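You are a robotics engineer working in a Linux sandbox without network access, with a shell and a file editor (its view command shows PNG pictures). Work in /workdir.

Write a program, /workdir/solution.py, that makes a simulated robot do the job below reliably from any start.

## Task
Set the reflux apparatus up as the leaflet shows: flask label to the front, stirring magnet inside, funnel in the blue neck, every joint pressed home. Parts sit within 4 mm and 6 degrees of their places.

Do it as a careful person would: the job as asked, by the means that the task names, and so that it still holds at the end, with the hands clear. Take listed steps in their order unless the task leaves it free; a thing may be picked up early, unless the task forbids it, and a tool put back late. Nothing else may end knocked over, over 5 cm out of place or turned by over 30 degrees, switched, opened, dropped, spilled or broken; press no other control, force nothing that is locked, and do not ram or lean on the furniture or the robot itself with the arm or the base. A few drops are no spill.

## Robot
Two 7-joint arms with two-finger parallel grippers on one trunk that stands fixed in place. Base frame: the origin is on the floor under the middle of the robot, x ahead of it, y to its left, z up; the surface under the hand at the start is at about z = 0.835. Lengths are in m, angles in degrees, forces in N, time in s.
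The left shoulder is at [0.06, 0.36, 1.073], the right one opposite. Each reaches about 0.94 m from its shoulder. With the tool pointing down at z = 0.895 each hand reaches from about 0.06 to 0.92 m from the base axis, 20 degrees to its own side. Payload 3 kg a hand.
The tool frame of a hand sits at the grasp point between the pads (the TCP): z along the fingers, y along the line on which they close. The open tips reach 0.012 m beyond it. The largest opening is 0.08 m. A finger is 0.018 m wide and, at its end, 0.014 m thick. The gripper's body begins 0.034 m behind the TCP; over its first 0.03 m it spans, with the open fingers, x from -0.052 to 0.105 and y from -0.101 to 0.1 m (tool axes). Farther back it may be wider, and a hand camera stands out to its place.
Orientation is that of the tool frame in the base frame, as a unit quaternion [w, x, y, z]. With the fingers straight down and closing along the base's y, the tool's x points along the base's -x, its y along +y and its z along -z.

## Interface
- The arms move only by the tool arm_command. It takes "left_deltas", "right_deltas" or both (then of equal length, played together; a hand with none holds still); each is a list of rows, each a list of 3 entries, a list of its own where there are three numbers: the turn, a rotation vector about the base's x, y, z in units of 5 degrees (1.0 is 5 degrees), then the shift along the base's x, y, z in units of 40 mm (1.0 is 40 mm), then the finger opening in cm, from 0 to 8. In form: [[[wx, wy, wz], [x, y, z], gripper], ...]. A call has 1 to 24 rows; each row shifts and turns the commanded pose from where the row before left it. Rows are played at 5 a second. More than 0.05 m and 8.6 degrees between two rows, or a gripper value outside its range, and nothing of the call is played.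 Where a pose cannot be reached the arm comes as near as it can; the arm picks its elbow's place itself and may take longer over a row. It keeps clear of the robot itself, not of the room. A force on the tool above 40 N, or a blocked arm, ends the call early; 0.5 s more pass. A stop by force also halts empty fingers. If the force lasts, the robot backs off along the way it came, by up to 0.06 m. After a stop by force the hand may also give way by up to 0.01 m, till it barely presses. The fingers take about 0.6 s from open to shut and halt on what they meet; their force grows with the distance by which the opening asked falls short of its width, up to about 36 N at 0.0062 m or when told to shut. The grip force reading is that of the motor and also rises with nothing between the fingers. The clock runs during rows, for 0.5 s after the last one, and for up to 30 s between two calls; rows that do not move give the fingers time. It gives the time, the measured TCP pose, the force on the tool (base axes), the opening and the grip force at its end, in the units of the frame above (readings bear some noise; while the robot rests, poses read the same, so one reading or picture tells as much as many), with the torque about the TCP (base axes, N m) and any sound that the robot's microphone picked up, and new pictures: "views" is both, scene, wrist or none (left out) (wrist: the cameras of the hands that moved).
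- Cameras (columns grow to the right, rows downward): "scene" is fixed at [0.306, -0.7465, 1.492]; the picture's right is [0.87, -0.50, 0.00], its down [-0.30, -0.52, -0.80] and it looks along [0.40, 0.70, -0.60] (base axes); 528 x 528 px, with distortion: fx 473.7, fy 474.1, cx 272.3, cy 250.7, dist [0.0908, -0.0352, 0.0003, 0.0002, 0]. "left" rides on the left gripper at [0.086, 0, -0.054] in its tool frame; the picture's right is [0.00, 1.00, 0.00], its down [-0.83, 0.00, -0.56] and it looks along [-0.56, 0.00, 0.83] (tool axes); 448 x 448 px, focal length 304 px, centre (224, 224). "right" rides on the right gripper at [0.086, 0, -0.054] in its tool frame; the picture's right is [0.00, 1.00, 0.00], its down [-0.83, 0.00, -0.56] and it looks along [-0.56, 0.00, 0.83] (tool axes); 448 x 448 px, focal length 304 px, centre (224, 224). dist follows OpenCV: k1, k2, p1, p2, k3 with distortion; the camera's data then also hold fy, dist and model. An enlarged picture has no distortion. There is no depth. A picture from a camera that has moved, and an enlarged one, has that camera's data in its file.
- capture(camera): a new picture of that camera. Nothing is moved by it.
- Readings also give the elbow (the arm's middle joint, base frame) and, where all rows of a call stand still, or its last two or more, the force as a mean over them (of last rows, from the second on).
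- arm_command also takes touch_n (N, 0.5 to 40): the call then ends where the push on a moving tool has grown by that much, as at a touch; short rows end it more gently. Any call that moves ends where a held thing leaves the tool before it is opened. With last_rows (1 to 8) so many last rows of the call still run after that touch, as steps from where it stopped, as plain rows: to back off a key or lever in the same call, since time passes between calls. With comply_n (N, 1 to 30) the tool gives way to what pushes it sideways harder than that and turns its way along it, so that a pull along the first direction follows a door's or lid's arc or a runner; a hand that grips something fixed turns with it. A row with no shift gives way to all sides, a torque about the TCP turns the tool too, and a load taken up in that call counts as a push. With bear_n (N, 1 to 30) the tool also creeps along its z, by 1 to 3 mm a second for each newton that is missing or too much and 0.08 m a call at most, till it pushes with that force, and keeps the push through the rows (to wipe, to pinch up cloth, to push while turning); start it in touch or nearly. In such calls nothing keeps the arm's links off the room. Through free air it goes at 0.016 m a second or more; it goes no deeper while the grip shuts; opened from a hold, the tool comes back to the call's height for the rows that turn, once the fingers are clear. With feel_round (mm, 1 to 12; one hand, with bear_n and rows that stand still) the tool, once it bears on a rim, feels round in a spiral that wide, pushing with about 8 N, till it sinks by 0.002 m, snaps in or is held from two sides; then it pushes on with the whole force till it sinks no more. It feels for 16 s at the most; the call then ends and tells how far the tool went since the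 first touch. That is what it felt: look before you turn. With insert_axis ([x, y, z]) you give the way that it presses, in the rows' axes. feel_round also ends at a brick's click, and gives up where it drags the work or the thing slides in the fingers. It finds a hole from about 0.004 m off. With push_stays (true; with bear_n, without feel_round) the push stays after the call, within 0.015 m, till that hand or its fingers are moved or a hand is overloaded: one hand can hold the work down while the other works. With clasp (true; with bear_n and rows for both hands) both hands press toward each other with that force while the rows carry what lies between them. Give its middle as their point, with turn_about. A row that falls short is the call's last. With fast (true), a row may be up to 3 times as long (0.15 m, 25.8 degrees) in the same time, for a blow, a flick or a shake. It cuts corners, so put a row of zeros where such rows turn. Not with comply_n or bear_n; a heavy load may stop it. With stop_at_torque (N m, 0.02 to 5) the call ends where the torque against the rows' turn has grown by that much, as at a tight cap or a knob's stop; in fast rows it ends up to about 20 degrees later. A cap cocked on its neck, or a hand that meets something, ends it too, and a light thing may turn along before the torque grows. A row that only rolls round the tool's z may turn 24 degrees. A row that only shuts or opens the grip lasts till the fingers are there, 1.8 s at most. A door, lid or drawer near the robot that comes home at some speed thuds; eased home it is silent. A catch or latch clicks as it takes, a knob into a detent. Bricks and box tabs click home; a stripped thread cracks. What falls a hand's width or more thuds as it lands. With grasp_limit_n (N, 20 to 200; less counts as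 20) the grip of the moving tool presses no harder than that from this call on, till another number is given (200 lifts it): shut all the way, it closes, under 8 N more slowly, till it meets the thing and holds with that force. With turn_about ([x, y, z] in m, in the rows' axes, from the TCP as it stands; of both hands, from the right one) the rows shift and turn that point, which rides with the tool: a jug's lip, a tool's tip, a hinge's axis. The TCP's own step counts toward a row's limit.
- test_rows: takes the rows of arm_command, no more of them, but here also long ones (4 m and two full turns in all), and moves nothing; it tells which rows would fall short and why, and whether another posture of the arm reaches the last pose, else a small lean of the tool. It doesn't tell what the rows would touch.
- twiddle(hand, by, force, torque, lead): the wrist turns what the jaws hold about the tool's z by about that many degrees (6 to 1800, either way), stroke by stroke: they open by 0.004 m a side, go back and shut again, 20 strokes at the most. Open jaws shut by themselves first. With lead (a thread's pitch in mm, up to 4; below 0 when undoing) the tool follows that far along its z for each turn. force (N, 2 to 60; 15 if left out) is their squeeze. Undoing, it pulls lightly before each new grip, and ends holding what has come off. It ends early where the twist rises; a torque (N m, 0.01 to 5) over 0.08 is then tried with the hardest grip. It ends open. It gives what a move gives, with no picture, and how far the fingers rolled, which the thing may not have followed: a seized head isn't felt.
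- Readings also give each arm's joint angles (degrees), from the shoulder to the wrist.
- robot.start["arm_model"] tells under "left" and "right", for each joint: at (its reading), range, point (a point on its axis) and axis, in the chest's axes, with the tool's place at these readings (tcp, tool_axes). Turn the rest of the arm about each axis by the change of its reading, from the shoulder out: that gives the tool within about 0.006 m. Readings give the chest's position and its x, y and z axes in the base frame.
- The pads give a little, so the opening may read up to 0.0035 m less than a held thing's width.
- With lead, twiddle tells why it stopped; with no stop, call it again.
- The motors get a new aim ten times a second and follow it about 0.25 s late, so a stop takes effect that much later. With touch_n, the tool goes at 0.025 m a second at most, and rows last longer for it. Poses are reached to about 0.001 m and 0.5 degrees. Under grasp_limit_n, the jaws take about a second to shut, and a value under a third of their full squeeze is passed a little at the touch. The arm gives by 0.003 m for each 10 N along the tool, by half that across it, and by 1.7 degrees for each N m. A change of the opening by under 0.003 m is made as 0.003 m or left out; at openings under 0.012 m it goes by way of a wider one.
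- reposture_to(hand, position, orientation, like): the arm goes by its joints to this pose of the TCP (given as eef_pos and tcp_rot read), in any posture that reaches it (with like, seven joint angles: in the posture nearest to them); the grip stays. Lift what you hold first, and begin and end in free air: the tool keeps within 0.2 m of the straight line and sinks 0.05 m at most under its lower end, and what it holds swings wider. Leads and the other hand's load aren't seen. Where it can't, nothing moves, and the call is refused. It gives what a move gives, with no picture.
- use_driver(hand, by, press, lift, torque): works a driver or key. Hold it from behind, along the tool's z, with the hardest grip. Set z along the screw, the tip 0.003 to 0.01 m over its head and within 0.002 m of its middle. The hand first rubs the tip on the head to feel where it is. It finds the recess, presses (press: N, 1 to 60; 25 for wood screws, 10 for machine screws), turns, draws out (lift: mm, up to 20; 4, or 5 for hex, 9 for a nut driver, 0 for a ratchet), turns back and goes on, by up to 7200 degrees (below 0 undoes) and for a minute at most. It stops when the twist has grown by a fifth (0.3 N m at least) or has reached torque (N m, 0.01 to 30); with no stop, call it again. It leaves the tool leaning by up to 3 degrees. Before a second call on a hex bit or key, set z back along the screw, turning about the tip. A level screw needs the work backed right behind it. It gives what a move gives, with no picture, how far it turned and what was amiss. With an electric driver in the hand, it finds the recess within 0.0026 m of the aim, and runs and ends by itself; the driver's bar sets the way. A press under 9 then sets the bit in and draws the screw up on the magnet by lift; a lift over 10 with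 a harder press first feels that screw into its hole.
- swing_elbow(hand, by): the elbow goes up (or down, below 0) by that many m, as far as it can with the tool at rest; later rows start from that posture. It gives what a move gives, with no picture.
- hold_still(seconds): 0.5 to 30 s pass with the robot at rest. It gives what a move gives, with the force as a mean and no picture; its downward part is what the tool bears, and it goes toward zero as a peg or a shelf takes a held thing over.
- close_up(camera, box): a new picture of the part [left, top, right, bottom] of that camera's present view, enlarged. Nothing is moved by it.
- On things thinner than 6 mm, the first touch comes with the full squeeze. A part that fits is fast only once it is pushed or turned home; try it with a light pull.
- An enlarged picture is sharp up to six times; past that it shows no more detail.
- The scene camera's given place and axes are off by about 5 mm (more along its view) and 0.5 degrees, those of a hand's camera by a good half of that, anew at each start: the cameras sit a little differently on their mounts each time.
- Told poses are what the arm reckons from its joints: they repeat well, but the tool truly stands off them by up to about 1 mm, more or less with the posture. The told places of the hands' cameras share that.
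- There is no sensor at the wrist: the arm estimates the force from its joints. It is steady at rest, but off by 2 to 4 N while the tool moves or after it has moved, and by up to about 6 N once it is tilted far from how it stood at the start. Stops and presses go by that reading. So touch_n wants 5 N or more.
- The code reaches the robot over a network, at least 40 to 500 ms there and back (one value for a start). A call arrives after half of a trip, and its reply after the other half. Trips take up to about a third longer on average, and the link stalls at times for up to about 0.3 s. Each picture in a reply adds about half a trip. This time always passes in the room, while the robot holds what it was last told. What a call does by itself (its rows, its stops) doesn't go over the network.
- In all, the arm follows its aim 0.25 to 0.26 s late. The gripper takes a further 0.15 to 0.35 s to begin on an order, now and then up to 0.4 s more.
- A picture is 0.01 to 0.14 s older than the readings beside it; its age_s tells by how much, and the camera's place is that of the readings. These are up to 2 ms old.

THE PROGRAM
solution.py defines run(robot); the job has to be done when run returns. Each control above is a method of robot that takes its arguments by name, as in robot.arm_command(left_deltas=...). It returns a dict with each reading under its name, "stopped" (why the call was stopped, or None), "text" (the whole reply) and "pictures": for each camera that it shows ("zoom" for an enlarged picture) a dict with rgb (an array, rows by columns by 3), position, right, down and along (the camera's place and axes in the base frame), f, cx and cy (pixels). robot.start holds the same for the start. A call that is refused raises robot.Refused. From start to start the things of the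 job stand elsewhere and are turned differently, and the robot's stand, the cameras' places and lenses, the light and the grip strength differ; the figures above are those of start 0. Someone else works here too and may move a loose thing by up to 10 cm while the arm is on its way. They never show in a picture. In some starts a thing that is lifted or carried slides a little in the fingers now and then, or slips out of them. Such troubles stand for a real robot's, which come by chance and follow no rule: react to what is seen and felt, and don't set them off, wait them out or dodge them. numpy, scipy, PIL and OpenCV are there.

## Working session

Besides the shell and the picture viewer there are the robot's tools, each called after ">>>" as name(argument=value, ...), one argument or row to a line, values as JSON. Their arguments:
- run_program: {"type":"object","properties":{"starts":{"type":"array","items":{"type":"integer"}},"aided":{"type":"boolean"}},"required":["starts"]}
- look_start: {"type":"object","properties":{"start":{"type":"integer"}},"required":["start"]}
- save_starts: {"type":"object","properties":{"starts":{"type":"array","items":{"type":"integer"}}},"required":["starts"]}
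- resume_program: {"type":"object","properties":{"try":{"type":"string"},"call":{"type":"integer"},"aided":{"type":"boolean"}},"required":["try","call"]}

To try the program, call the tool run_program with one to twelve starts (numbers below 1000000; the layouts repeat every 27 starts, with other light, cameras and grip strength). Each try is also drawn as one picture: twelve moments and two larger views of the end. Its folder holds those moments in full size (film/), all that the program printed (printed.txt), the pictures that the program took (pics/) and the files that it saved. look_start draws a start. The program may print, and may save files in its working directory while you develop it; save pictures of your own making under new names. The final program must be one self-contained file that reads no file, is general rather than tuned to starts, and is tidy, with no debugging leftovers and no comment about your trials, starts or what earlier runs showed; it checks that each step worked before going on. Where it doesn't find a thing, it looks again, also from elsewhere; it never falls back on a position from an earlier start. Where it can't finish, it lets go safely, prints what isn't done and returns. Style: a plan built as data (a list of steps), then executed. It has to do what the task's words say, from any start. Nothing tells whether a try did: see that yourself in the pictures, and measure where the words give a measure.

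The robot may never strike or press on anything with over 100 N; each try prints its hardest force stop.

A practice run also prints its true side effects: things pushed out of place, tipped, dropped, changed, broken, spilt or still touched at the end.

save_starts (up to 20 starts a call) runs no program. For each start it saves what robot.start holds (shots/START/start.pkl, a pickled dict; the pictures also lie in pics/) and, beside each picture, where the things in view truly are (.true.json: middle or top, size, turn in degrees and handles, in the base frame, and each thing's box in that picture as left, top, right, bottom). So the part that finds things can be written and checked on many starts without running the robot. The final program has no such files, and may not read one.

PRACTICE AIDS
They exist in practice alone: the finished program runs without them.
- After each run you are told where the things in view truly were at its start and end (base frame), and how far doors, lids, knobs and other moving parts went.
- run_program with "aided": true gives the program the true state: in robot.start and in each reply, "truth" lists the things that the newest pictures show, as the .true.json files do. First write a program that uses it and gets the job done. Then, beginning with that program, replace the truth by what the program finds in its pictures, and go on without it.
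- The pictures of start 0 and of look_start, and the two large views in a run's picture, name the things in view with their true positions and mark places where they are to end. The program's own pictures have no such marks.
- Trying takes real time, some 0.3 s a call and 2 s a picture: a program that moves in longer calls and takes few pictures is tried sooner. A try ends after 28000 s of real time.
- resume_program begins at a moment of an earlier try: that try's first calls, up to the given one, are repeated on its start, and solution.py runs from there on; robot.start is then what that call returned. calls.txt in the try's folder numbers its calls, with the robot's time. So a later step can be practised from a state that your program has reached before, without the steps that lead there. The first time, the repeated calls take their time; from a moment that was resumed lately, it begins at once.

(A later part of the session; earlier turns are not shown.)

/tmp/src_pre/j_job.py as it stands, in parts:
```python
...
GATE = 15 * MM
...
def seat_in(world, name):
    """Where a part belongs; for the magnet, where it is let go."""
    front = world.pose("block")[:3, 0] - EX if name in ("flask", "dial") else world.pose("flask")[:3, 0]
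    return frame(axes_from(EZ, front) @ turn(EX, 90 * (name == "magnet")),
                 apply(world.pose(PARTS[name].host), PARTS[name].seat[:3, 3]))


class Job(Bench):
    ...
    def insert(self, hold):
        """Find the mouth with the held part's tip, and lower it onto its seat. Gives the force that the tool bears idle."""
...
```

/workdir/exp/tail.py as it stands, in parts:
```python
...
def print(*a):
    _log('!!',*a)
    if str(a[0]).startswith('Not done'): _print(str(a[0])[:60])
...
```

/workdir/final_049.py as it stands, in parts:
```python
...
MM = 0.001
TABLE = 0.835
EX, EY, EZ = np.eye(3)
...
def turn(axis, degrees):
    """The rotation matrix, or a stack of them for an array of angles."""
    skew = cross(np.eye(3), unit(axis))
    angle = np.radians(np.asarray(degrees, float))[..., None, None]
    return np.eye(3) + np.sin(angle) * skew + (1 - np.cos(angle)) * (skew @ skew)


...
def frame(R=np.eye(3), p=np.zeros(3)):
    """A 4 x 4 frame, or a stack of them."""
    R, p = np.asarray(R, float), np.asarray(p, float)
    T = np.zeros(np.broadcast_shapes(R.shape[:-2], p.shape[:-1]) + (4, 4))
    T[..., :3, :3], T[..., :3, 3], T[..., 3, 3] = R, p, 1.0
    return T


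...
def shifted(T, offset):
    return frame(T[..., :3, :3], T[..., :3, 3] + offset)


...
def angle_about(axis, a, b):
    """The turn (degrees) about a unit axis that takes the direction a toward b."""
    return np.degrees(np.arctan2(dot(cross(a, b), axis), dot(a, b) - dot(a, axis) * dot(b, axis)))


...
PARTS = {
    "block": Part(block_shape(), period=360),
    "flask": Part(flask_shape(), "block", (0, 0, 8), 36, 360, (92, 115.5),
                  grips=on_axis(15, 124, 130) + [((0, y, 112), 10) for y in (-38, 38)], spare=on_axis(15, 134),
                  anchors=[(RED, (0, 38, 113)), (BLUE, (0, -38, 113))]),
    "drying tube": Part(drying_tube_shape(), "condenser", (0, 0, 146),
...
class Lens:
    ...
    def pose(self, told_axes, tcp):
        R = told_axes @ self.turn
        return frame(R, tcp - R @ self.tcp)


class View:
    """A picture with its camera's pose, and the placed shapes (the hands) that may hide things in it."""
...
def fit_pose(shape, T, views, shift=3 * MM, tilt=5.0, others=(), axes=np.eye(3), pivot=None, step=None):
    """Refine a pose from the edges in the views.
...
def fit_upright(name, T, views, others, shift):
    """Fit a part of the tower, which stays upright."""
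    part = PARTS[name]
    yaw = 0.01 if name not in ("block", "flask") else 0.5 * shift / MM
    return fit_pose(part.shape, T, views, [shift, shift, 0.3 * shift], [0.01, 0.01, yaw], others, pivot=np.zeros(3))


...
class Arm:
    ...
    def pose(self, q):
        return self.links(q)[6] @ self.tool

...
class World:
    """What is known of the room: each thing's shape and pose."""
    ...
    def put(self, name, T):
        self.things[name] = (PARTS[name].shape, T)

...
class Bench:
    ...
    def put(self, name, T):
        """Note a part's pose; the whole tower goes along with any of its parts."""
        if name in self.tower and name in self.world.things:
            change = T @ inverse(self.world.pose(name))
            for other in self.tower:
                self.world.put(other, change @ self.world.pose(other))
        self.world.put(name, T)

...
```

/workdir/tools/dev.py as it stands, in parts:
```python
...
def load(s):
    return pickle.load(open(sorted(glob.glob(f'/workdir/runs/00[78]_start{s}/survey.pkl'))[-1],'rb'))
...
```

View /tmp/s109.png

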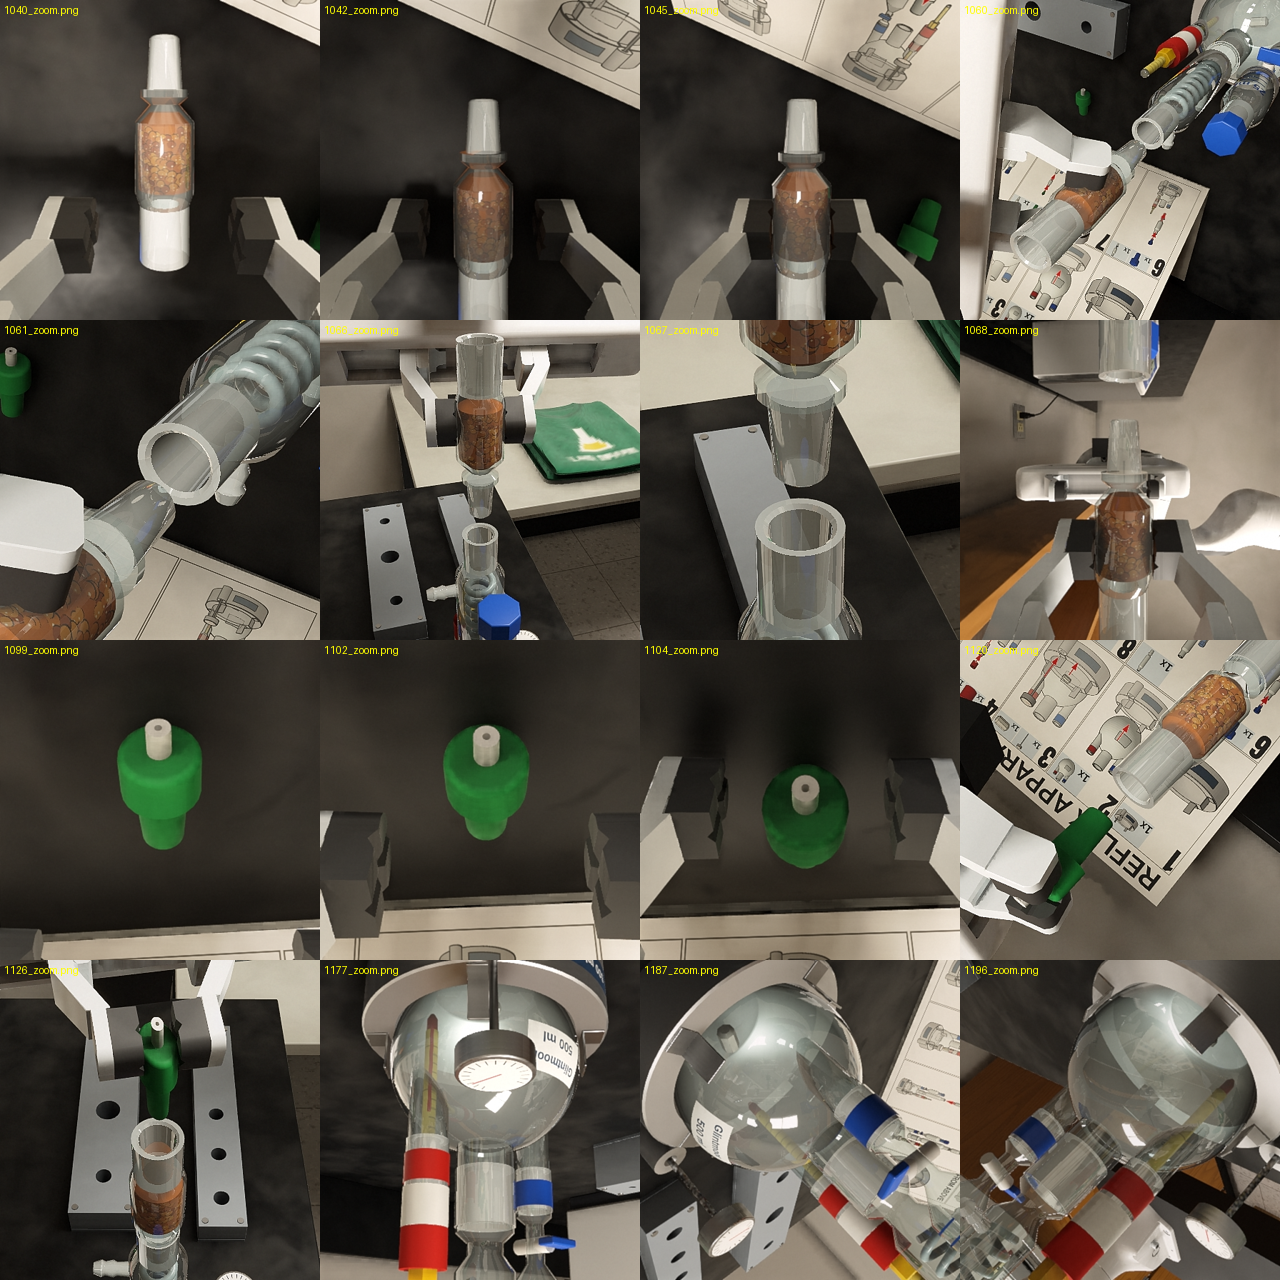

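```bash
cd /workdir && ls runs/049_start108/pics/*.png | xargs -n1 basename | sort -n | tr '\n' ' ' | sed 's/.png//g'; echo; grep -n "def locate" -A32 src/*.py | cut -c1-170; grep -n "def work_on" -A32 src/j_job.py; grep -n "def put\b" -A22 src/i_bench.py
```

```text
000_left 000_right 000_scene 003_right 006_right 007_zoom 008_zoom 010_right 011_zoom 012_zoom 015_right 017_right 020_right 022_right 025_right 029_left 031_left 032_zoom 033_zoom 036_left 037_zoom 038_zoom 040_left 043_left 045_left 057_left 063_left 068_left 082_right 088_right 092_right 107_zoom 110_zoom 112_zoom 115_zoom 135_left 138_left 143_left 152_zoom 154_zoom 157_zoom 180_left 190_left 197_left 212_right 214_right 222_right 236_left 239_left 241_left 245_left 267_zoom 286_zoom 334_zoom 336_zoom 338_zoom 342_zoom 357_zoom 358_zoom 363_zoom 364_zoom 365_zoom 377_zoom 393_zoom 395_zoom 397_zoom 400_zoom 413_zoom 414_zoom 418_zoom 419_zoom 420_zoom 424_zoom 425_zoom 429_zoom 430_zoom 431_zoom 440_zoom 442_zoom 460_zoom 462_zoom 464_zoom 467_zoom 483_zoom 484_zoom 488_zoom 489_zoom 490_zoom 521_zoom 523_zoom 525_zoom 541_zoom 548_zoom 582_zoom 585_zoom 587_left 591_left 602_zoom 603_zoom 610_zoom 611_zoom 612_left 616_zoom 617_zoom 624_zoom 625_zoom 626_left 663_zoom 673_zoom 677_zoom 707_zoom 713_zoom 722_zoom 754_zoom 759_zoom 769_zoom 795_zoom 801_zoom 806_zoom 832_zoom 834_left 837_left 840_left 853_zoom 854_zoom 863_zoom 864_zoom 865_left 869_zoom 870_zoom 880_zoom 881_zoom 882_left 915_zoom 917_zoom 919_zoom 923_zoom 937_zoom 942_zoom 943_zoom 975_left 977_left 979_left 982_left 1004_left 1012_left 1016_left 1030_right 1032_right 1034_right 1049_left 1053_left 1059_left 1073_zoom 1075_zoom 1077_right 1080_right 1098_zoom 1099_zoom 1104_zoom 1105_zoom 1106_right 1110_zoom 1111_zoom 1116_zoom 1117_zoom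 1118_right 1173_zoom 1175_zoom 1177_right 1180_right 1209_left 1214_left 1221_left 1236_zoom 1238_zoom 1240_zoom 1243_zoom 1260_zoom 1261_zoom 1264_zoom 1265_zoom 1266_zoom 1299_zoom 1301_zoom 1303_zoom 1320_zoom 1325_zoom 1378_zoom 1387_zoom 1400_zoom 1435_zoom 1444_zoom 1456_zoom 1492_zoom 1501_zoom 1513_zoom 1549_zoom 1558_zoom 1570_zoom 1623_zoom 1632_zoom 1644_zoom 1697_zoom 1706_zoom 1718_zoom 1771_zoom 1780_zoom 1792_zoom 1817_zoom 1830_zoom 1844_zoom 
src/i_bench.py:273:    def locate(self, name, views, others):
src/i_bench.py-274-        """Note the exact pose of a part of the tower, and give it."""
src/i_bench.py-275-        fit_from = functools.partial(fit_upright, name, views=views, others=others, shift=3 * MM)
src/i_bench.py-276-        fit = fit_from(self.world.pose(name))
src/i_bench.py-277-        if name in ("flask", "block"):
src/i_bench.py-278-            fit = best_roll(name, fit, views, self.world, fit_from)
src/i_bench.py-279-        if fit.quality < FAINT:
src/i_bench.py-280-            raise Unseen(f"the {name} is not where it was")
src/i_bench.py-281-        self.put(name, fit.pose)
src/i_bench.py-282-        return fit.pose
src/i_bench.py-283-
src/i_bench.py-284-    def observe(self, name, stations, mouth):
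src/i_bench.py-285-        """Measure with the other hand's camera how the held part stands over its host. Gives whether that part shows well."""
src/i_bench.py-286-        hand, host, groups = OTHER[self.held.hand], PARTS[name].host, []
src/i_bench.py-287-        shape, T = PARTS[name].shape, self.held_pose()
src/i_bench.py-288-        low, high = mouth - 0.04 * EZ, apply(T, shape.bounds[1] * EZ)
src/i_bench.py-289-        radius = max(norm(high - low) / 2 + 0.01, 0.085 * (host in ("block", "flask")))
src/i_bench.py-290-        for tool, q in stations:
src/i_bench.py-291-            self.barred.append(q)
src/i_bench.py-292-            self.go(hand, tool, q)
src/i_bench.py-293-            self.barred.pop()
src/i_bench.py-294-            groups.append([self.rig.look(hand, (low + high) / 2, radius)])
src/i_bench.py-295-            if radius > 0.07 and name != "flask":
src/i_bench.py-296-                groups[-1].append(self.rig.look(hand, mouth + 0.01 * EZ, 0.035))
src/i_bench.py-297-        views = [view for group in groups for view in group]
src/i_bench.py-298-        others = [*screens_for(host, self.world), (shape, T)]
src/i_bench.py-299-        place = self.locate(host, views, others)
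src/i_bench.py-300-        for group in groups:
src/i_bench.py-301-            offset = fit_pose(PARTS[host].shape, place, group[-1:], [MM, MM, 0.01 * MM], 0.01, others,
src/i_bench.py-302-                              group[0].pose[:3, :3]).pose[:3, 3] - place[:3, 3]
src/i_bench.py-303-            for view in group:
src/i_bench.py-304-                view.pose = shifted(view.pose, -offset)
src/i_bench.py-305-        if name not in SOFT:
423:    def work_on(self, name, work):
424-        """Take hold of a part of the tower, work on it and let go. Gives whether the fingers could get at it.
425-
426-        work takes the hand and the force that its tool bears idle.
427-        """
428-        holds = self.planner.holds(name, self.world.pose(name), grasps_of(name), self.world, 0.01)
429-        for hold in list(filter(centred, holds))[:12:4]:
430-            hand = hold.hand
431-            try:
432-                self.park(OTHER[hand])
433-                self.rig.grip(hand, hold.opening)
434-                self.go(hand, shifted(hold.tool, hold.away), hold.q)
435-            except NoWay:
436-                continue
437-            arrived, before = self.creep(hand, hold.tool, 2 * MM), self.world.pose(name)
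438-            if arrived:
439-                idle = self.rig.force(hand)
440-                self.rig.grip(hand, 0, grasp_limit_n=200)
441-                work(hand, idle)
442-                self.rig.grip(hand, hold.opening)
443-            self.rig.move(hand, self.world.pose(name) @ inverse(before) @ shifted(hold.tool, hold.away), 0.01)
444-            if arrived:
445-                return True
446-        return False
447-
448-    def square_up(self):
449-        """See whether the work has turned the tower. If so, take hold of it and turn its front back toward the robot."""
450-        def turn_back(hand, _):
451-            self.rig.move(hand, change @ self.rig.aim[hand], 0.005, rest=2)
452-            self.put("flask", change @ flask)
453-
454-        handle = "condenser" if "condenser" in self.tower else "flask"
455-        for _ in range(4):
53:    def put(self, name, T):
54-        """Note a part's pose; the whole tower goes along with any of its parts."""
55-        if name in self.tower and name in self.world.things:
56-            change = T @ inverse(self.world.pose(name))
57-            for other in self.tower:
58-                self.world.put(other, change @ self.world.pose(other))
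59-        self.world.put(name, T)
60-
61-    def around(self, hand):
62-        """All that a hand has to keep clear of."""
63-        world = self.world.joined(self.rig.body(OTHER[hand]))
64-        return world.plus(self.held.name, self.held_pose()) if self.held and self.held.hand != hand else world
65-
66-    def go(self, hand, tool, q):
67-        """Take a hand, and what it holds, to a pose with about this posture."""
68-        load = None
69-        if self.held and self.held.hand == hand:
70-            skin = PARTS[self.held.name].shape.skin(0.008)
71-            load = apply(inverse(self.held.grasp), skin[::1 + len(skin) // 200])
72-        path = self.planner.route(hand, self.rig.joints(hand), self.rig.arms[hand].follow(q, tool)[0],
73-                                  self.around(hand).joined(TRUNK), self.rig.width(hand), load)
74-        if path is None:
75-            raise NoWay(f"the {hand} hand finds no free way")
```

```bash
cd /workdir && python3 - <<'E'
from PIL import Image, ImageDraw
import glob,os
def sheet(run,out,lo,hi,size=215,cols=7):
    f=sorted(glob.glob(f'runs/{run}/pics/*.png'),key=lambda p:int(os.path.basename(p).split('_')[0]))
    f=[p for p in f if lo<=int(os.path.basename(p).split('_')[0])<=hi]
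    S=Image.new('RGB',(size*cols,size*((len(f)+cols-1)//cols)))
    for k,p in enumerate(f):
        im=Image.open(p).convert('RGB').resize((size,size)); ImageDraw.Draw(im).text((4,4),os.path.basename(p),fill=(255,255,0))
        S.paste(im,(k%cols*size,k//cols*size))
    S.save(out)
sheet('049_start108','/tmp/s108.png',120,520)
E
```

```text
(no output)
```

View /tmp/s108.png

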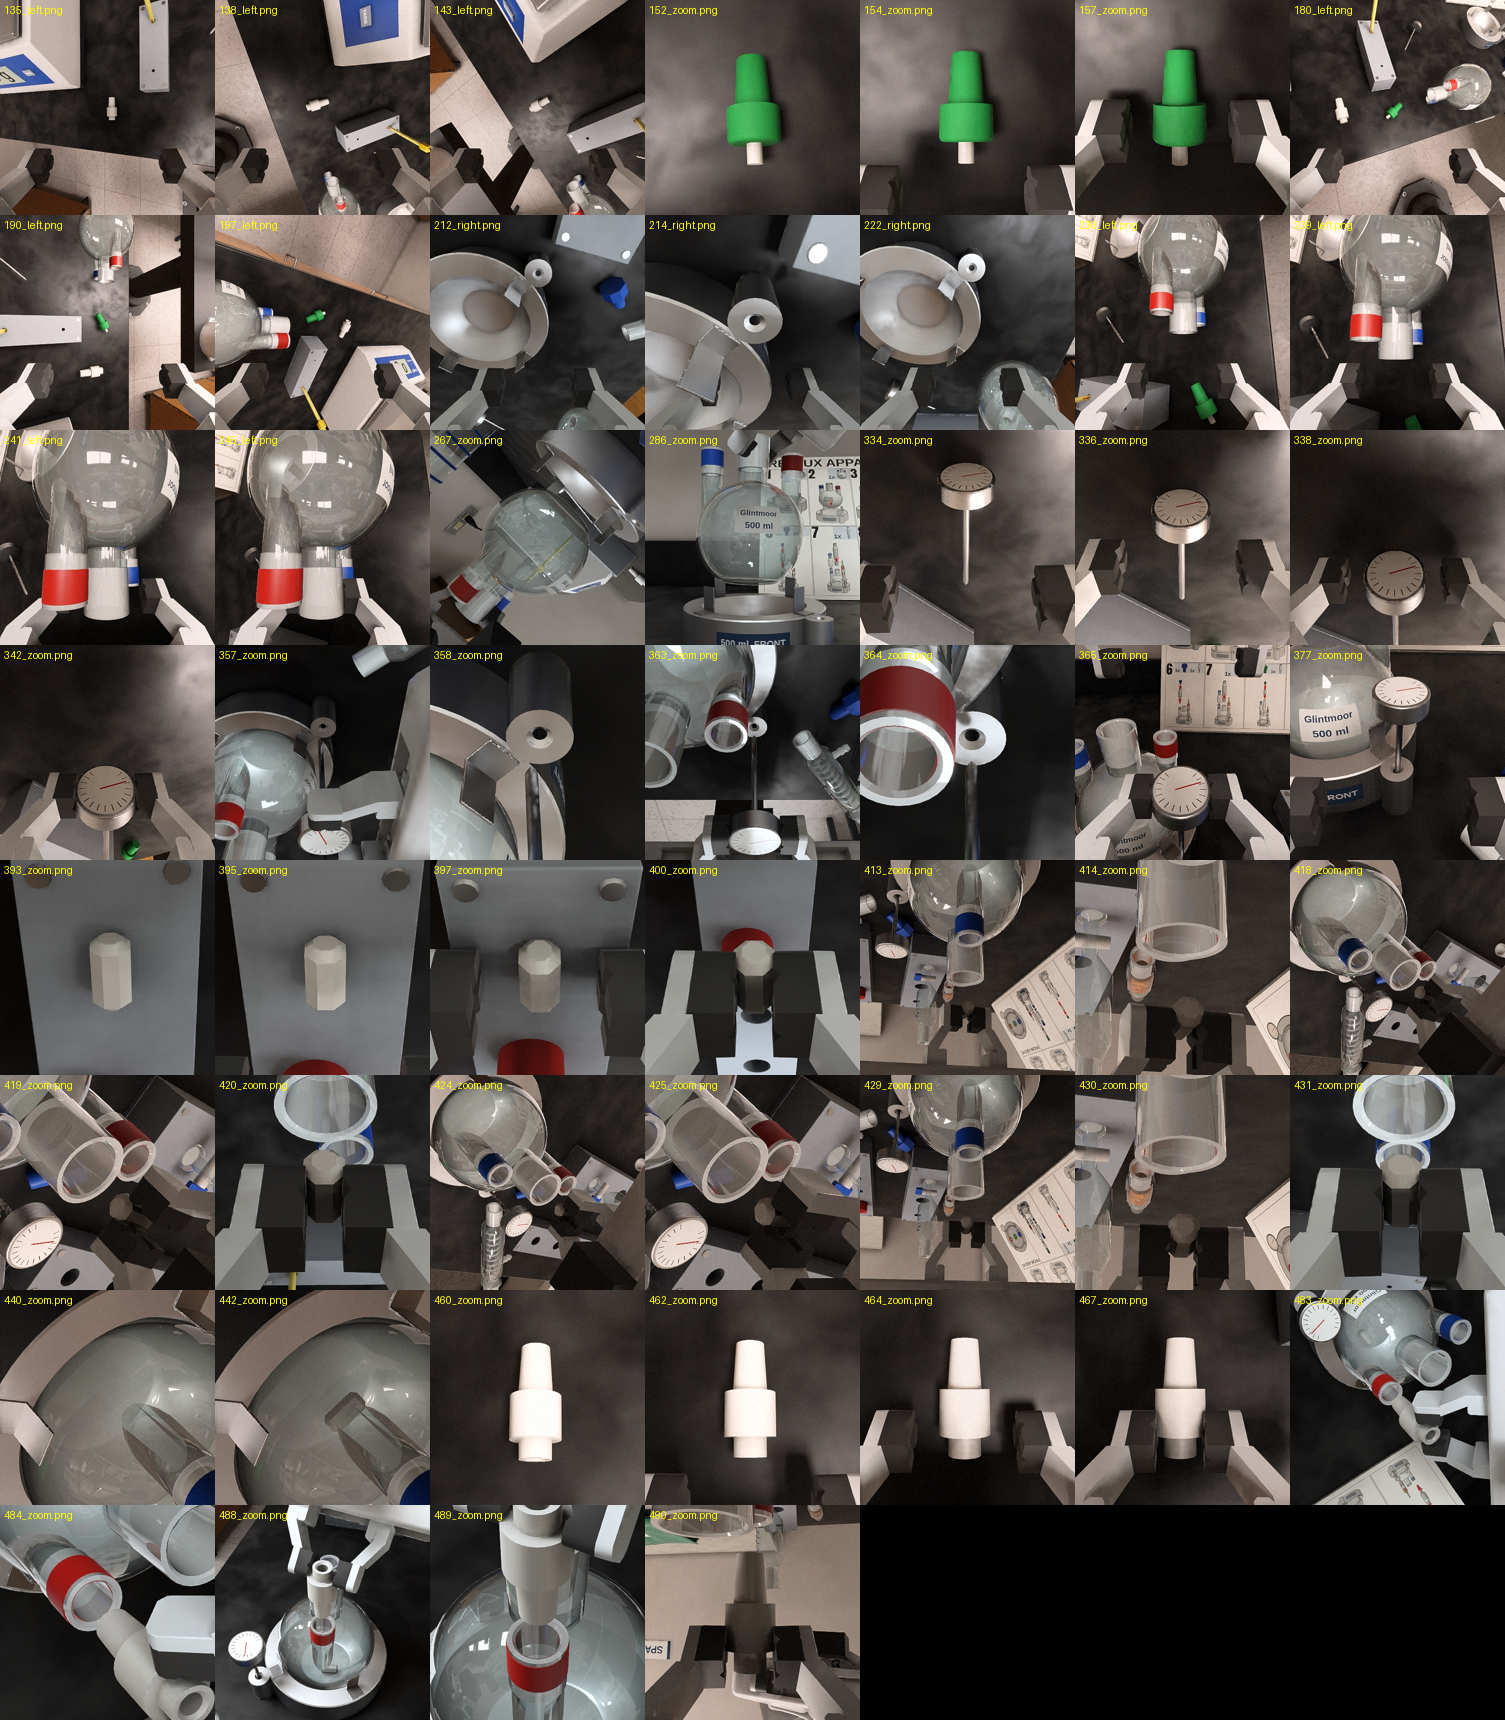

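```bash
cd /workdir; sed -n 305,345p src/i_bench.py; grep -n "def best_roll" -A22 src/*.py | cut -d- -f3- | cut -c1-170; grep -n "def fit_upright" -A10 src/*.py | cut -d- -f3-; grep -n "^class View" -A22 src/*.py | cut -d- -f3-; grep -n "def look" -A28 src/*rig*.py | cut -d- -f3-; grep -n "def line_up" -A50 src/*.py | cut -d- -f3-; cat runs/049_start108/pics/286_zoom.json
```

```text
        if name not in SOFT:
            views.append(self.look_at(self.held.hand, name, T))
        return self.fit_held(views) > PLAUSIBLE
src/d_find.py:390:def best_roll(name, fit, views, world, fit_from):
    """A fit, or a better one that is turned about the part's axis. It takes more than one view to turn it far."""
    part = PARTS[name]
    if name in ("flask", "block"):
        rolls = np.array([-3, -2, -1, 1, 2, 3]) * (6 if name == "flask" else 7)
        return better(fit, [fit_from(fit.pose @ frame(turn(EZ, roll))) for roll in rolls], 0.03 if name == "flask" else 0.04)
    if not part.spurs:
        return fit

    def evidence(T):
        edges = EdgeProfiles(part.spurs, T, views, T[:3, 3], 4 * MM, 1.5 * MM, others)
        return max((edges.support(np.r_[0, 0, 0, T[:3, 2] * np.radians(roll)]) - 0.35).sum() for roll in range(-6, 7, 3))

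    others = [*screens_for(name, world), (part.body, fit.pose)]
    poses = fit.pose @ frame(turn(EZ, np.arange(0, 360, 15) if len(views) > 1 else np.array([0, -15, 15])))
    best = np.argmax([evidence(T) + 3 * (k == 0) for k, T in enumerate(poses)])
    fit = fit_from(poses[best]) if best else fit
    turned = fit_pose(part.spurs, fit.pose, views, 0.2 * MM, [0.05, 0.05, 5], others, fit.pose[:3, :3], np.zeros(3))
    return Fit(turned.pose if turned.quality > 0.35 else fit.pose, fit.quality, fit.by_view)


def variants(name, T):
    """A pose, and those that look much like it from afar."""
src/d_find.py:478:def fit_upright(name, T, views, others, shift):
    """Fit a part of the tower, which stays upright."""
    part = PARTS[name]
    yaw = 0.01 if name not in ("block", "flask") else 0.5 * shift / MM
    return fit_pose(part.shape, T, views, [shift, shift, 0.3 * shift], [0.01, 0.01, yaw], others, pivot=np.zeros(3))


def refit(name, T, views, world, shift):
    """Fit a part near a pose; if it lies level there, it is taken to stay so."""
    if name == "block":
        return fit_upright(name, T, views, screens_for(name, world), shift)
src/c_fit.py:16:class View:
    """A picture with its camera's pose, and the placed shapes (the hands) that may hide things in it."""

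    def __init__(self, picture, tcp=np.zeros(3), lens=Lens(), screens=()):
        u, _, w = np.linalg.svd(np.stack([picture["right"], picture["down"], picture["along"]], 1))
        self.told_axes, self.told_eye, self.tcp = u @ w, np.array(picture["position"]), tcp
        self.pose = lens.pose(self.told_axes, tcp)
        self.rgb = np.asarray(picture["rgb"])
        self.size = self.rgb.shape[0]
        self.f, self.centre = picture["f"], np.array([picture["cx"], picture["cy"]])
        self.screens = list(screens)

    @property
    def eye(self):
        return self.pose[:3, 3]

    def project(self, points):
        """Pixel coordinates and depth."""
        q = (np.asarray(points) - self.eye) @ self.pose[:3, :3]
        return q[..., :2] / np.maximum(q[..., 2:], 1e-3) * self.f + self.centre, q[..., 2]

    def rays(self, pixels):
        xy = (np.asarray(pixels, float) - self.centre) / self.f
155:    def look(self, hand, centre=None, radius=0.0, box=None):
up of a box or of a ball in the room."""



 half).astype(int).tolist()
 half, v - half, u + half, v + half] if half < 200 else None















src/j_job.py:232:    def line_up(self, name):
        """Bring a part over its host, where the other hand can see it if that may be. Gives its hold at the seat."""
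        if not self.held:
            self.fetch(name)
        hand, rise, arrived = self.held.hand, PARTS[name].dip + GATE, False
        for way in unlike(self.ways_to(seat_in(self.world, name), rise, Planner.seats), 35)[:3]:
            self.park(OTHER[hand])
            with contextlib.suppress(NoWay):
                self.go(hand, shifted(way.tool, rise * EZ), way.q)
                self.check_grip()
                arrived, hold = True, self.set_right(way)
                if hold:
                    return hold
                self.barred = []
        if not arrived:
            self.put_down()
            raise Replan
        return self.hover(rise)

    def set_right(self, way):
        """Set the held part straight over its seat by the other hand's camera. Gives its hold there, or None if unseen."""
        name, misses = self.held.name, []
        self.rig.grip(OTHER[way.hand], OPEN)
        for stations in self.stations(name, way, self.mouth(name)):
            try:
                for _ in range(4):
                    seen, misses = self.observe(name, stations, self.mouth(name)), []
                    self.check_grip()
                    if not seen:
                        break
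                    stations.reverse()
                    distance, angle = separation(self.held_pose(), shifted(self.seat_for_held(), way.rise * EZ))
                    hold = self.hover(way.rise)
                    if distance < 4 * MM and angle < 3:
                        return hold
            except NoWay:
                continue
            except Unseen as miss:
                self.barred += [q for _, q in stations[:1]]
                misses.append(miss)
                if len(misses) == 2:
                    break
        if misses:
            self.lost.add("block")
            raise misses[-1]
        return None

    def hover(self, rise):
        """Set the held part straight over its seat, from close by. Gives its hold at the seat."""
        (hand, name, grasp, width), seat = self.held, self.seat_for_held()
        ways = self.planner.holds(name, seat, only(grasp, width), self.world, rise, [hand], -MM)
{"position": [0.4284, 0.0026, 0.9304], "right": [-0.0009, -1.0, 0.0008], "down": [-0.0811, -0.0008, -0.9967], "along": [0.9967, -0.001, -0.0811], "f": 662.0, "cx": 226.2, "cy": 287.1, "age_s": 0.025}
```

```bash
cd /workdir && cat > /tmp/a108.py <<'E'
import sys,json,glob
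sys.path.insert(0,'/workdir')
from final_049 import *
from PIL import Image
def V(n):
    p=glob.glob(f'/workdir/runs/049_start108/pics/{n}_*.png')[0]
    d=json.load(open(p[:-3]+'json')); d['rgb']=np.array(Image.open(p).convert('RGB'))
    return View(d)
def yaw(T): return round(float(angle_about(EZ,-EX,T[:3,0])),1)
W=World(); W.put('block',frame(turn(EZ,180),(0.739,0,TABLE)))
W.put('flask',seat_in(W,'flask'))
for g in ([267,286],[357,363],[413,418,424,429],[483,488],[663,673,677],[707,713,722],[754,759,769],[795,801,806],[1378,1387,1400],[1435,1444,1456],[1817,1830,1844]):
    vs=[V(n) for n in g]; out=[]
    for name in ('block','flask'):
        if name=='flask' and g[0]==267: continue
        fits=[fit_upright(name,W.pose(name)@frame(turn(EZ,r)),vs,[W.things[o] for o in W.things if o!=name and g[0]!=267],4*MM) for r in (-10,0,10,20)]
        out.append(name+' '+' '.join(f'{yaw(f.pose)}/{f.quality:.2f}' for f in fits))
    print(g,' | '.join(out),flush=True)
vs=[V(267),V(286)]
for r in (-10,0,10,20):
    T=shifted(W.pose('flask')@frame(turn(EZ,r)),(PARTS['flask'].dip+GATE)*EZ)
    f=fit_pose(PARTS['flask'].shape,T,vs,6*MM,[4,4,5],[W.things['block']],T[:3,:3],PARTS['flask'].shape.middle*EZ)
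    print('hover',r,yaw(f.pose),round(f.quality,2),np.round(f.pose[:3,3],4),np.round(f.pose[:3,2],3))
E
OMP_NUM_THREADS=1 timeout 200 python3 -W ignore /tmp/a108.py; grep -n "def fit_held" -A28 src/*.py | cut -d- -f3-; grep -n "def seat_for_held" -A16 src/*.py | cut -d- -f3-;  grep -n "def install" -A40 src/j_job.py
```

```text
[267, 286] block -10.0/0.00 -0.0/0.00 10.0/0.00 20.0/0.00
[357, 363] block -10.0/0.00 -0.0/0.00 10.0/0.00 20.0/0.00 | flask -10.0/0.00 -0.0/0.00 10.0/0.00 20.0/0.00
[413, 418, 424, 429] block -10.0/0.00 -0.0/0.00 10.0/0.00 20.0/0.00 | flask -10.0/0.00 -0.0/0.00 10.0/0.00 20.0/0.00
[483, 488] block -10.0/0.00 -0.0/0.00 10.0/0.00 20.0/0.00 | flask -10.0/0.00 -0.0/0.00 10.0/0.00 20.0/0.00
[663, 673, 677] block -10.0/0.00 -0.0/0.00 10.0/0.00 20.0/0.00 | flask -10.0/0.00 -0.0/0.00 10.0/0.00 20.0/0.00
[707, 713, 722] block -10.0/0.00 -0.0/0.00 10.0/0.00 20.0/0.00 | flask -10.0/0.00 -0.0/0.00 10.0/0.00 20.0/0.00
[754, 759, 769] block -10.0/0.00 -0.0/0.00 10.0/0.00 20.0/0.00 | flask -10.0/0.00 -0.0/0.00 10.0/0.00 20.0/0.00
[795, 801, 806] block -10.0/0.00 -0.0/0.00 10.0/0.00 20.0/0.00 | flask -10.0/0.00 -0.0/0.00 10.0/0.00 20.0/0.00
[1378, 1387, 1400] block -10.0/0.00 -0.0/0.00 10.0/0.00 20.0/0.00 | flask -10.0/0.00 -0.0/0.00 10.0/0.00 20.0/0.00
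[1435, 1444, 1456] block -10.0/0.00 -0.0/0.00 10.0/0.00 20.0/0.00 | flask -10.0/0.00 -0.0/0.00 10.0/0.00 20.0/0.00
[1817, 1830, 1844] block -10.0/0.00 -0.0/0.00 10.0/0.00 20.0/0.00 | flask -10.0/0.00 -0.0/0.00 10.0/0.00 20.0/0.00
hover -10 -10.0 0.0 [0.739 0.    0.894] [0. 0. 1.]
hover 0 -0.0 0.0 [0.739 0.    0.894] [0. 0. 1.]
hover 10 10.0 0.0 [0.739 0.    0.894] [0. 0. 1.]
hover 20 20.0 0.0 [0.739 0.    0.894] [0. 0. 1.]
src/i_bench.py:222:    def fit_held(self, views):
        """Measure how the held part sits between the pads, where it may have swung or slid. Gives the fit's quality."""
        hand, name, _, _ = self.held
        T, tool, part = self.held_pose(), self.rig.tool(hand), PARTS[name]
        closing, pivot = tool[:3, 1], apply(tool, PAD * EZ)
        roll = max(roll_error(name, 2.0), 4 * (name == "flask"))

        def fit_from(start, wide):
            scale = 0.5 if name == "magnet" else 1 + 1.5 * wide
            fit = fit_pose(part.shape, start, views, np.multiply((1.4, 2.3, 2.3), scale * MM),
                           [4.5 + 8 * wide, 1.7 + wide, roll], screens_for(name, self.world),
                           axes_from(start[:3, 2], closing), apply(inverse(start), pivot))
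            return fit if part.shape.distance(apply(inverse(fit.pose) @ tool, BETWEEN_PADS)).min() < 2 * MM else Fit(start)

        swings = (-40, -30, -20, -10, 10, 20, 30, 40) if part.shape.extent > 0.04 else ()
        slips = [turned_about(T, turn(closing, swing), pivot) for swing in swings]
        slips += [shifted(T, slide * (closing[2] * closing - EZ)) for slide in (8 * MM, 16 * MM, 24 * MM) if swings]
        fit = best_fit(name, T, views, self.world, fit_from, slips)
        if fit.quality > PLAUSIBLE:
            self.held = self.held._replace(grasp=inverse(fit.pose) @ tool)
        return fit.quality

    def in_the_way(self, hold):
        """All that the free hand has to keep clear of while the other one goes to a hold and away from it."""
        shift = hold.tool[:3, 3] - self.rig.tool(hold.hand)[:3, 3]
        offsets = shift / 2, shift, shift + hold.away / 2, shift + hold.away
        return self.around(OTHER[hold.hand]).joined({
            (key, k): (body, shifted(pose, offset))
            for key, (body, pose) in self.rig.body(hold.hand).items() for k, offset in enumerate(offsets)})
src/j_job.py:226:    def seat_for_held(self):
        """The held part's seat; a part that has no front may stay turned as it is."""
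        seat = seat_in(self.world, self.held.name)
        roll = angle_about(seat[:3, 2], seat[:3, 0], self.held_pose()[:3, 0])
        return seat @ frame(turn(EZ, roll * (PARTS[self.held.name].period != 360)))

    def line_up(self, name):
        """Bring a part over its host, where the other hand can see it if that may be. Gives its hold at the seat."""
        if not self.held:
            self.fetch(name)
        hand, rise, arrived = self.held.hand, PARTS[name].dip + GATE, False
        for way in unlike(self.ways_to(seat_in(self.world, name), rise, Planner.seats), 35)[:3]:
            self.park(OTHER[hand])
            with contextlib.suppress(NoWay):
                self.go(hand, shifted(way.tool, rise * EZ), way.q)
                self.check_grip()
                arrived, hold = True, self.set_right(way)
338:    def install(self, name):
339-        """Fetch a part and press it home in its host. One that is held off its axis is taken anew for the press."""
340-        hold = self.line_up(name)
341-        hand, gate, since = hold.hand, self.rig.aim[hold.hand], len(self.rig.clicks)
342-        try:
343-            idle = self.insert(hold)
344-            if centred(hold):
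345-                self.press(hand, idle, since, 1 + (name == "condenser" and self.open_joints() > 0))
346-                if 1 not in self.rig.clicks[since:] and self.retries[name] < 2:
347-                    self.retries[name] += 1
348-                    self.rig.move(hand, gate, 0.01)
349-                    raise Trouble(f"the {name} does not snap home")
350-            self.let_go(hold, self.seat_for_held())
351-        finally:
352-            if self.rig.clicks[since:] != [1]:
353-                self.doubt(name)
354-        self.tower.append(name)
355-        with contextlib.suppress(Trouble):
356-            self.secure()
357-
358-    def stand_in(self, name):
359-        """Fetch a part, lower it into its well and see that it stays there."""
360-        hold = self.line_up(name)
361-        self.insert(hold)
362-        self.let_go(hold, self.seat_for_held())
363-        self.confirm(hold.hand, name)
364-        if not alike(PARTS[name], self.world.pose(name), seat_in(self.world, name), 0.01):
365-            raise Trouble(f"the {name} does not stand in its well")
366-        self.tower.append(name)
367-
368-    def drop_in(self, name):
369-        """Fetch a part and let it fall into the flask. If it is not seen to arrive there, it must be nowhere else."""
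370-        hold = self.line_up(name)
371-        bottom = shifted(self.seat_for_held(), -0.14 * EZ)
372-        eye = OTHER[hold.hand] if self.watch_flask(hold, bottom[:3, 3]) else hold.hand
373-        self.insert(hold)
374-        before = self.rig.look(eye, bottom[:3, 3], 0.03)
375-        self.rig.grip(hold.hand, hold.opening)
376-        arrived = changed_share(before, self.rig.look(eye, bottom[:3, 3], 0.03)) > 0.01
377-        self.let_go(hold, bottom)
378-        if not arrived:
```

```bash
cd /workdir && grep -n "^class Lens" -A12 src/*.py | cut -d- -f3-; sed -n 150,178p src/*rig*.py; python3 - <<'E'
s=open('/tmp/a108.py').read()
s=s.replace("    return View(d)","    v=View(d); v.pose=frame(v.told_axes,v.told_eye); return v")
open('/tmp/a108.py','w').write(s)
E
OMP_NUM_THREADS=1 timeout 200 python3 -W ignore /tmp/a108.py
```

```text
src/c_fit.py:5:class Lens:
    """How a hand's camera truly sits: its turn from the told axes, and the TCP's place in its own axes."""

    def __init__(self, turn=np.eye(3), tcp=inverse(MOUNT)[:3, 3]):
        self.turn, self.tcp = turn, tcp

    def pose(self, told_axes, tcp):
        R = told_axes @ self.turn
        return frame(R, tcp - R @ self.tcp)


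class View:
    """A picture with its camera's pose, and the placed shapes (the hands) that may hide things in it."""
        even = path[0] + np.clip((path - path[0]) @ span / (span @ span + 1e-9), 0, 1)[:, None] * span
        corners = np.array([(0, 0, 0.05), (0.1, 0.1, -0.06), (0.1, -0.1, -0.06)])
        stray = norm(apply(arm.pose(even), corners) - apply(arm.pose(path), corners))
        return abs(span).max() < 60 and stray.max() < 7 * MM

    def look(self, hand, centre=None, radius=0.0, box=None):
        """A view from a hand's camera: the whole picture, or a close-up of a box or of a ball in the room."""
        if centre is not None:
            x, y, depth = apply(inverse(self.tool(hand) @ MOUNT), centre)
            half = int(np.clip(304 * radius / max(depth, 0.02), 38, 224))
            u, v = np.clip(np.array([x, y]) * 304 / max(depth, 0.02) + 224, half, 448 - half).astype(int).tolist()
            box = [u - half, v - half, u + half, v + half] if half < 200 else None
        if box:
            picture = self.call("close_up", camera=hand, box=box)["pictures"]["zoom"]
        else:
            picture = self.call("capture", camera=hand)["pictures"][hand]
        fingers = hand_shape(round(self.width(hand) / MM), False), self.tool(hand)
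        return View(picture, self.tool(hand)[:3, 3], self.lenses[hand], [fingers, *self.body(OTHER[hand]).values()])

    def calibrate(self, views, close_ups):
        """Find how the hands' cameras truly sit, and set the given views (hand, view) right."""
        for hand in HANDS:
            self.lenses[hand].tcp = find_tcp([view for side, view in views if side == hand], close_ups[hand], self.width(hand))
        for hand, R in find_turns(views, self.lenses).items():
            self.lenses[hand].turn = R
        for hand, view in views:
            view.pose = self.lenses[hand].pose(view.told_axes, view.tcp)
[267, 286] block -10.4/0.48 -2.0/0.48 9.1/0.47 19.6/0.41
[357, 363] block -9.8/0.65 -0.5/0.88 11.2/0.60 20.3/0.59 | flask -13.0/0.42 9.8/0.67 10.0/0.67 11.0/0.68
[413, 418, 424, 429] block -11.8/0.44 0.0/0.71 12.6/0.58 16.4/0.56 | flask -10.7/0.44 3.4/0.50 9.9/0.66 16.1/0.50
[483, 488] block -12.4/0.61 -1.7/0.76 10.6/0.68 17.2/0.63 | flask -12.6/0.35 4.2/0.40 10.3/0.57 10.8/0.56
[663, 673, 677] block -12.4/0.58 -0.8/0.70 12.3/0.58 20.1/0.56 | flask -9.2/0.34 8.9/0.49 10.4/0.55 13.5/0.43
[707, 713, 722] block -9.0/0.54 -0.3/0.64 10.6/0.54 21.2/0.49 | flask -7.4/0.36 4.5/0.49 10.3/0.57 15.5/0.51
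[754, 759, 769] block -14.4/0.59 -1.0/0.69 10.2/0.63 16.7/0.64 | flask -10.5/0.34 5.9/0.49 9.8/0.56 10.3/0.57
[795, 801, 806] block -9.3/0.50 -0.8/0.49 12.4/0.51 16.1/0.53 | flask -7.3/0.37 6.5/0.51 10.3/0.56 10.6/0.57
[1378, 1387, 1400] block -6.7/0.49 -0.1/0.56 13.7/0.51 20.1/0.50 | flask -9.2/0.36 9.0/0.53 9.2/0.54 10.5/0.51
[1435, 1444, 1456] block -11.9/0.40 -0.1/0.55 11.3/0.44 20.0/0.51 | flask -9.3/0.36 7.2/0.47 9.1/0.51 13.0/0.44
[1817, 1830, 1844] block -9.2/0.70 0.2/0.59 6.9/0.60 19.5/0.62 | flask 0.6/0.71 0.8/0.71 0.9/0.71 19.3/0.44
hover -10 8.3 0.46 [0.7383 0.0071 0.8927] [-0.027 -0.038  0.999]
hover 0 8.7 0.46 [0.7387 0.0069 0.8928] [-0.029 -0.037  0.999]
hover 10 8.6 0.46 [0.7385 0.007  0.8928] [-0.028 -0.038  0.999]
hover 20 8.7 0.46 [0.7383 0.007  0.8927] [-0.027 -0.038  0.999]
```

```bash
cd /workdir && grep -n "^SOFT\|^FAINT\|SURE, \|PLAUSIBLE" src/*.py | head; grep -n "def look_at" -A10 src/*.py | cut -d- -f3-; grep -n "def set_up" -A42 src/j_job.py; grep -n "def confirm" -A16 src/*.py | cut -d- -f3-; grep -n "def best_fit" -A22 src/*.py | cut -d- -f3-; grep -n "def stations" -A22 src/*.py | cut -d- -f3-; sed -n 195,335p runs/049_start108/calls.txt | awk '{printf "%s:%s:%s ",$1,int($2),substr($4,1,5)}'; python3 -c "
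from PIL import Image
S=Image.new('RGB',(1344,448))
for k,n in enumerate(['222_right','267_zoom','286_zoom']): S.paste(Image.open(f'runs/049_start108/pics/{n}.png').convert('RGB').resize((448,448)),(448*k,0))
S.save('/tmp/s108b.png')"
```

```text
src/i_bench.py:10:SURE, PLAUSIBLE, FAINT = 0.42, 0.28, 0.21
src/i_bench.py:11:SOFT = ("sleeve", "bung")
src/i_bench.py:213:        if fit.quality > PLAUSIBLE:
src/i_bench.py:240:        if fit.quality > PLAUSIBLE:
src/i_bench.py:307:        return self.fit_held(views) > PLAUSIBLE
src/i_bench.py:199:    def look_at(self, hand, name, T):
        """A close view of a part at a pose."""
        shape = PARTS[name].shape
        return self.rig.look(hand, apply(T, shape.middle), shape.extent + 0.015)

    def confirm(self, hand, name, shift=2.5 * MM, earlier=()):
        """See that a part, unless it is hidden, is in its place, and note its exact pose; else it is lost. Gives the views."""
        T = self.world.pose(name)
        views = [*earlier, self.look_at(hand, name, T)]
        fit = best_fit(name, T, views, self.world,
                       lambda start, wide: refit(name, start, views, self.world, shift + 4 * MM * wide))
496:    def set_up(self, name):
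497-        """Clear the way for the block and the arm, and drag the block by its rim to where both hands can work on it."""
498-        self.site, zones, blockers = self.block_goal()
499-        strokes = (self.planner.haul(self.world.pose(name), self.site, self.world.without(*gone))
500-                   for gone in (blockers, self.loose()))
501-        for stroke in itertools.islice(filter(None, strokes), 1):
502-            sweep = {"arm": (Balls(*self.rig.arms[stroke.hand].balls(stroke.q)), np.eye(4)),
503-                     "hand": (hand_shape(round(RIM_OPENING / MM)), stroke.tools[0])}
504-            blockers += [other for other in self.loose()
505-                         if other not in blockers and World(sweep).clearance(self.world.skin(other)) < 4 * MM]
506-            zones.update(sweep)
507-        left = [blocker for blocker in blockers if not self.move_aside(blocker, zones)]
508-        self.find(name)
509-        for _ in range(6):
510-            distance, angle = separation(self.world.pose(name), self.site)
511-            if distance < 0.02 and angle < 2.5:
512-                self.site = None
513-                for blocker in left:
514-                    self.move_aside(blocker, {})
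515-                return
516-            with contextlib.suppress(Replan):
517-                self.drag(name, self.planner.haul(self.world.pose(name), self.site, self.world))
518-        raise Trouble("the block does not come to its place")
519-
520-    def move_aside(self, name, zones):
521-        """Move a part to a free spot outside of the zones. Gives whether the fingers could get at it."""
522-        try:
523-            self.fetch(name, True, zones)
524-        except Hemmed:
525-            return False
526-        return True
527-
528-    def drag(self, name, stroke):
529-        """Take the block by its rim, move it along a stroke and see where it has come to."""
530-        if stroke is None:
531-            raise Trouble("the block cannot be moved")
532-        hand, before = stroke.hand, self.world.pose(name)
533-        self.park(OTHER[hand])
534-        self.rig.grip(hand, RIM_OPENING)
535-        self.go(hand, backed(stroke.tools[0], HOVER), stroke.q)
536-        self.confirm(hand, name)
537-        if separation(before, self.world.pose(name))[0] > 4 * MM:
538-            raise Replan
src/i_bench.py:204:    def confirm(self, hand, name, shift=2.5 * MM, earlier=()):
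        """See that a part, unless it is hidden, is in its place, and note its exact pose; else it is lost. Gives the views."""
        T = self.world.pose(name)
        views = [*earlier, self.look_at(hand, name, T)]
        fit = best_fit(name, T, views, self.world,
                       lambda start, wide: refit(name, start, views, self.world, shift + 4 * MM * wide))
        if len(fit.by_view) and (fit.quality < FAINT or fit.by_view[-1] < FAINT):
            self.lost.add(name)
            raise Trouble(f"the {name} is not where it was")
        if fit.quality > PLAUSIBLE:
            self.put(name, fit.pose)
        return views

    def follow_up(self, name):
        """Find a part that has just been left on the counter; it may have rolled or toppled."""
        self.lost.add(name)
        self.find_lost()
src/i_bench.py:16:def best_fit(name, T, views, world, fit_from, slips=()):
    """The best fit from a pose and its look-alikes. fit_from takes a pose and how much wider to search, 0 to 1.

    Where that is not sure, wider searches have their say, and those from the poses that a slip would give.
    """
    fit, flipped = fit_from(T, 0), variants(name, T)[1:]
    rivals = [fit_from(start, 0) for start in flipped]
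    if name == "flask" or better(fit, rivals, 0).quality < SURE + 0.1:
        fit = better(fit, [fit_from(T, 1), *(fit_from(start, 0.3) for start in slips)], 0.04)
        rivals += [fit_from(start, 1) for start in flipped]
    fit = better(fit, rivals, 0.08)
    if name == "sleeve" and sleeve_reversed(fit.pose, views):
        fit = better(fit_from(variants(name, fit.pose)[1], 0), [fit], 0.04)
    return best_roll(name, fit, views, world, lambda start: fit_from(start, 0))


class Bench:
    """Knows where things are, looks for them again when they have moved, and takes the arms past them."""

    def __init__(self, robot):
        self.rig = Rig(robot)
        self.planner = Planner(self.rig.arms)
        self.world = World()
src/i_bench.py:252:    def stations(self, name, hold, mouth):
        """Pairs of viewpoints from which the other hand sees a held part and its host."""
        hand, shape, T = OTHER[self.held.hand], PARTS[name].shape, self.held_pose()
        tip = apply(T, shape.bounds[0] * EZ) if name != "magnet" else T[:3, 3]
        points = np.array([mouth, mouth + 4 * MM * EZ, tip, tip + 8 * MM * EZ, apply(T, shape.middle)])
        screens = screens_for(name, self.around(hand).without(PARTS[name].host))
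        pointer = None if PARTS[name].pointer is None else (apply(T, PARTS[name].pointer), [*screens, (shape, T)])
        return self.planner.view_sets(hand, self.rig.joints(hand), points, self.in_the_way(hold), screens, pointer, self.barred)

    def watch_flask(self, hold, place):
        """Bring the free hand's camera to where it sees a place in the flask from above. Gives whether it came there."""
        hand = OTHER[hold.hand]
        screens = [*screens_for("flask", self.around(hand).without("block")), (NECKS, self.world.pose("flask"))]
        points = place + 0.012 * np.array([EX, -EX, EY, -EY, 0 * EZ])
        costs, _, tools, q = self.planner.viewpoints(hand, points, self.in_the_way(hold), screens, (0.3, 0.36), (52, 44))
        for k in np.argsort(costs + 0.004 * abs(q - self.rig.joints(hand)).max(1))[:40:5]:
            with contextlib.suppress(NoWay):
                self.go(hand, tools[k], q[k])
                return True
        return False

    def locate(self, name, views, others):
        """Note the exact pose of a part of the tower, and give it."""
195:336:repos 196:337:repos 197:338:arm_c 198:340:arm_c 199:341:repos 200:343:repos 201:344:repos 202:346:repos 203:347:arm_c 204:347:captu 205:350:arm_c 206:351:arm_c 207:351:captu 208:357:arm_c 209:357:captu 210:361:arm_c 211:363:arm_c 212:363:captu 213:367:repos 214:369:repos 215:371:repos 216:372:repos 217:373:repos 218:375:repos 219:376:arm_c 220:378:arm_c 221:381:repos 222:382:repos 223:383:repos 224:385:repos 225:386:repos 226:388:repos 227:389:repos 228:390:repos 229:392:repos 230:393:repos 231:394:repos 232:395:arm_c 233:395:close 234:399:repos 235:400:repos 236:402:repos 237:403:repos 238:405:repos 239:406:repos 240:408:repos 241:410:repos 242:411:repos 243:412:repos 244:414:repos 245:415:repos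 246:416:repos 247:418:repos 248:419:repos 249:420:arm_c 250:420:close 251:426:arm_c 252:428:arm_c 253:429:arm_c 254:430:arm_c 255:431:arm_c 256:433:arm_c 257:434:arm_c 258:435:arm_c 259:437:arm_c 260:438:arm_c 261:440:arm_c 262:441:arm_c 263:442:arm_c 264:444:arm_c 265:445:arm_c 266:446:arm_c 267:448:arm_c 268:449:arm_c 269:450:arm_c 270:452:arm_c 271:453:arm_c 272:455:arm_c 273:457:arm_c 274:460:repos 275:462:repos 276:463:repos 277:465:repos 278:466:repos 279:468:repos 280:469:repos 281:470:repos 282:471:repos 283:472:arm_c 284:474:arm_c 285:475:repos 286:476:repos 287:478:repos 288:481:repos 289:483:repos 290:485:repos 291:486:repos 292:488:repos 293:489:repos 294:490:arm_c 295:490:close 296:491:arm_c 297:492:close 298:495:arm_c 299:495:close 300:497:arm_c 301:499:arm_c 302:499:close 303:502:repos 304:503:repos 305:506:repos 306:508:repos 307:509:repos 308:511:repos 309:512:repos 310:513:arm_c 311:514:arm_c 312:516:repos 313:518:repos 314:520:repos 315:521:repos 316:521:arm_c 317:522:close 318:522:close 319:524:repos 320:526:repos 321:527:arm_c 322:527:close 323:527:close 324:530:close 325:533:arm_c 326:534:arm_c 327:535:arm_c 328:536:arm_c 329:537:arm_c 330:538:arm_c 331:541:arm_c 332:542:arm_c 333:543:arm_c 334:545:arm_c 335:547:arm_c 
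```

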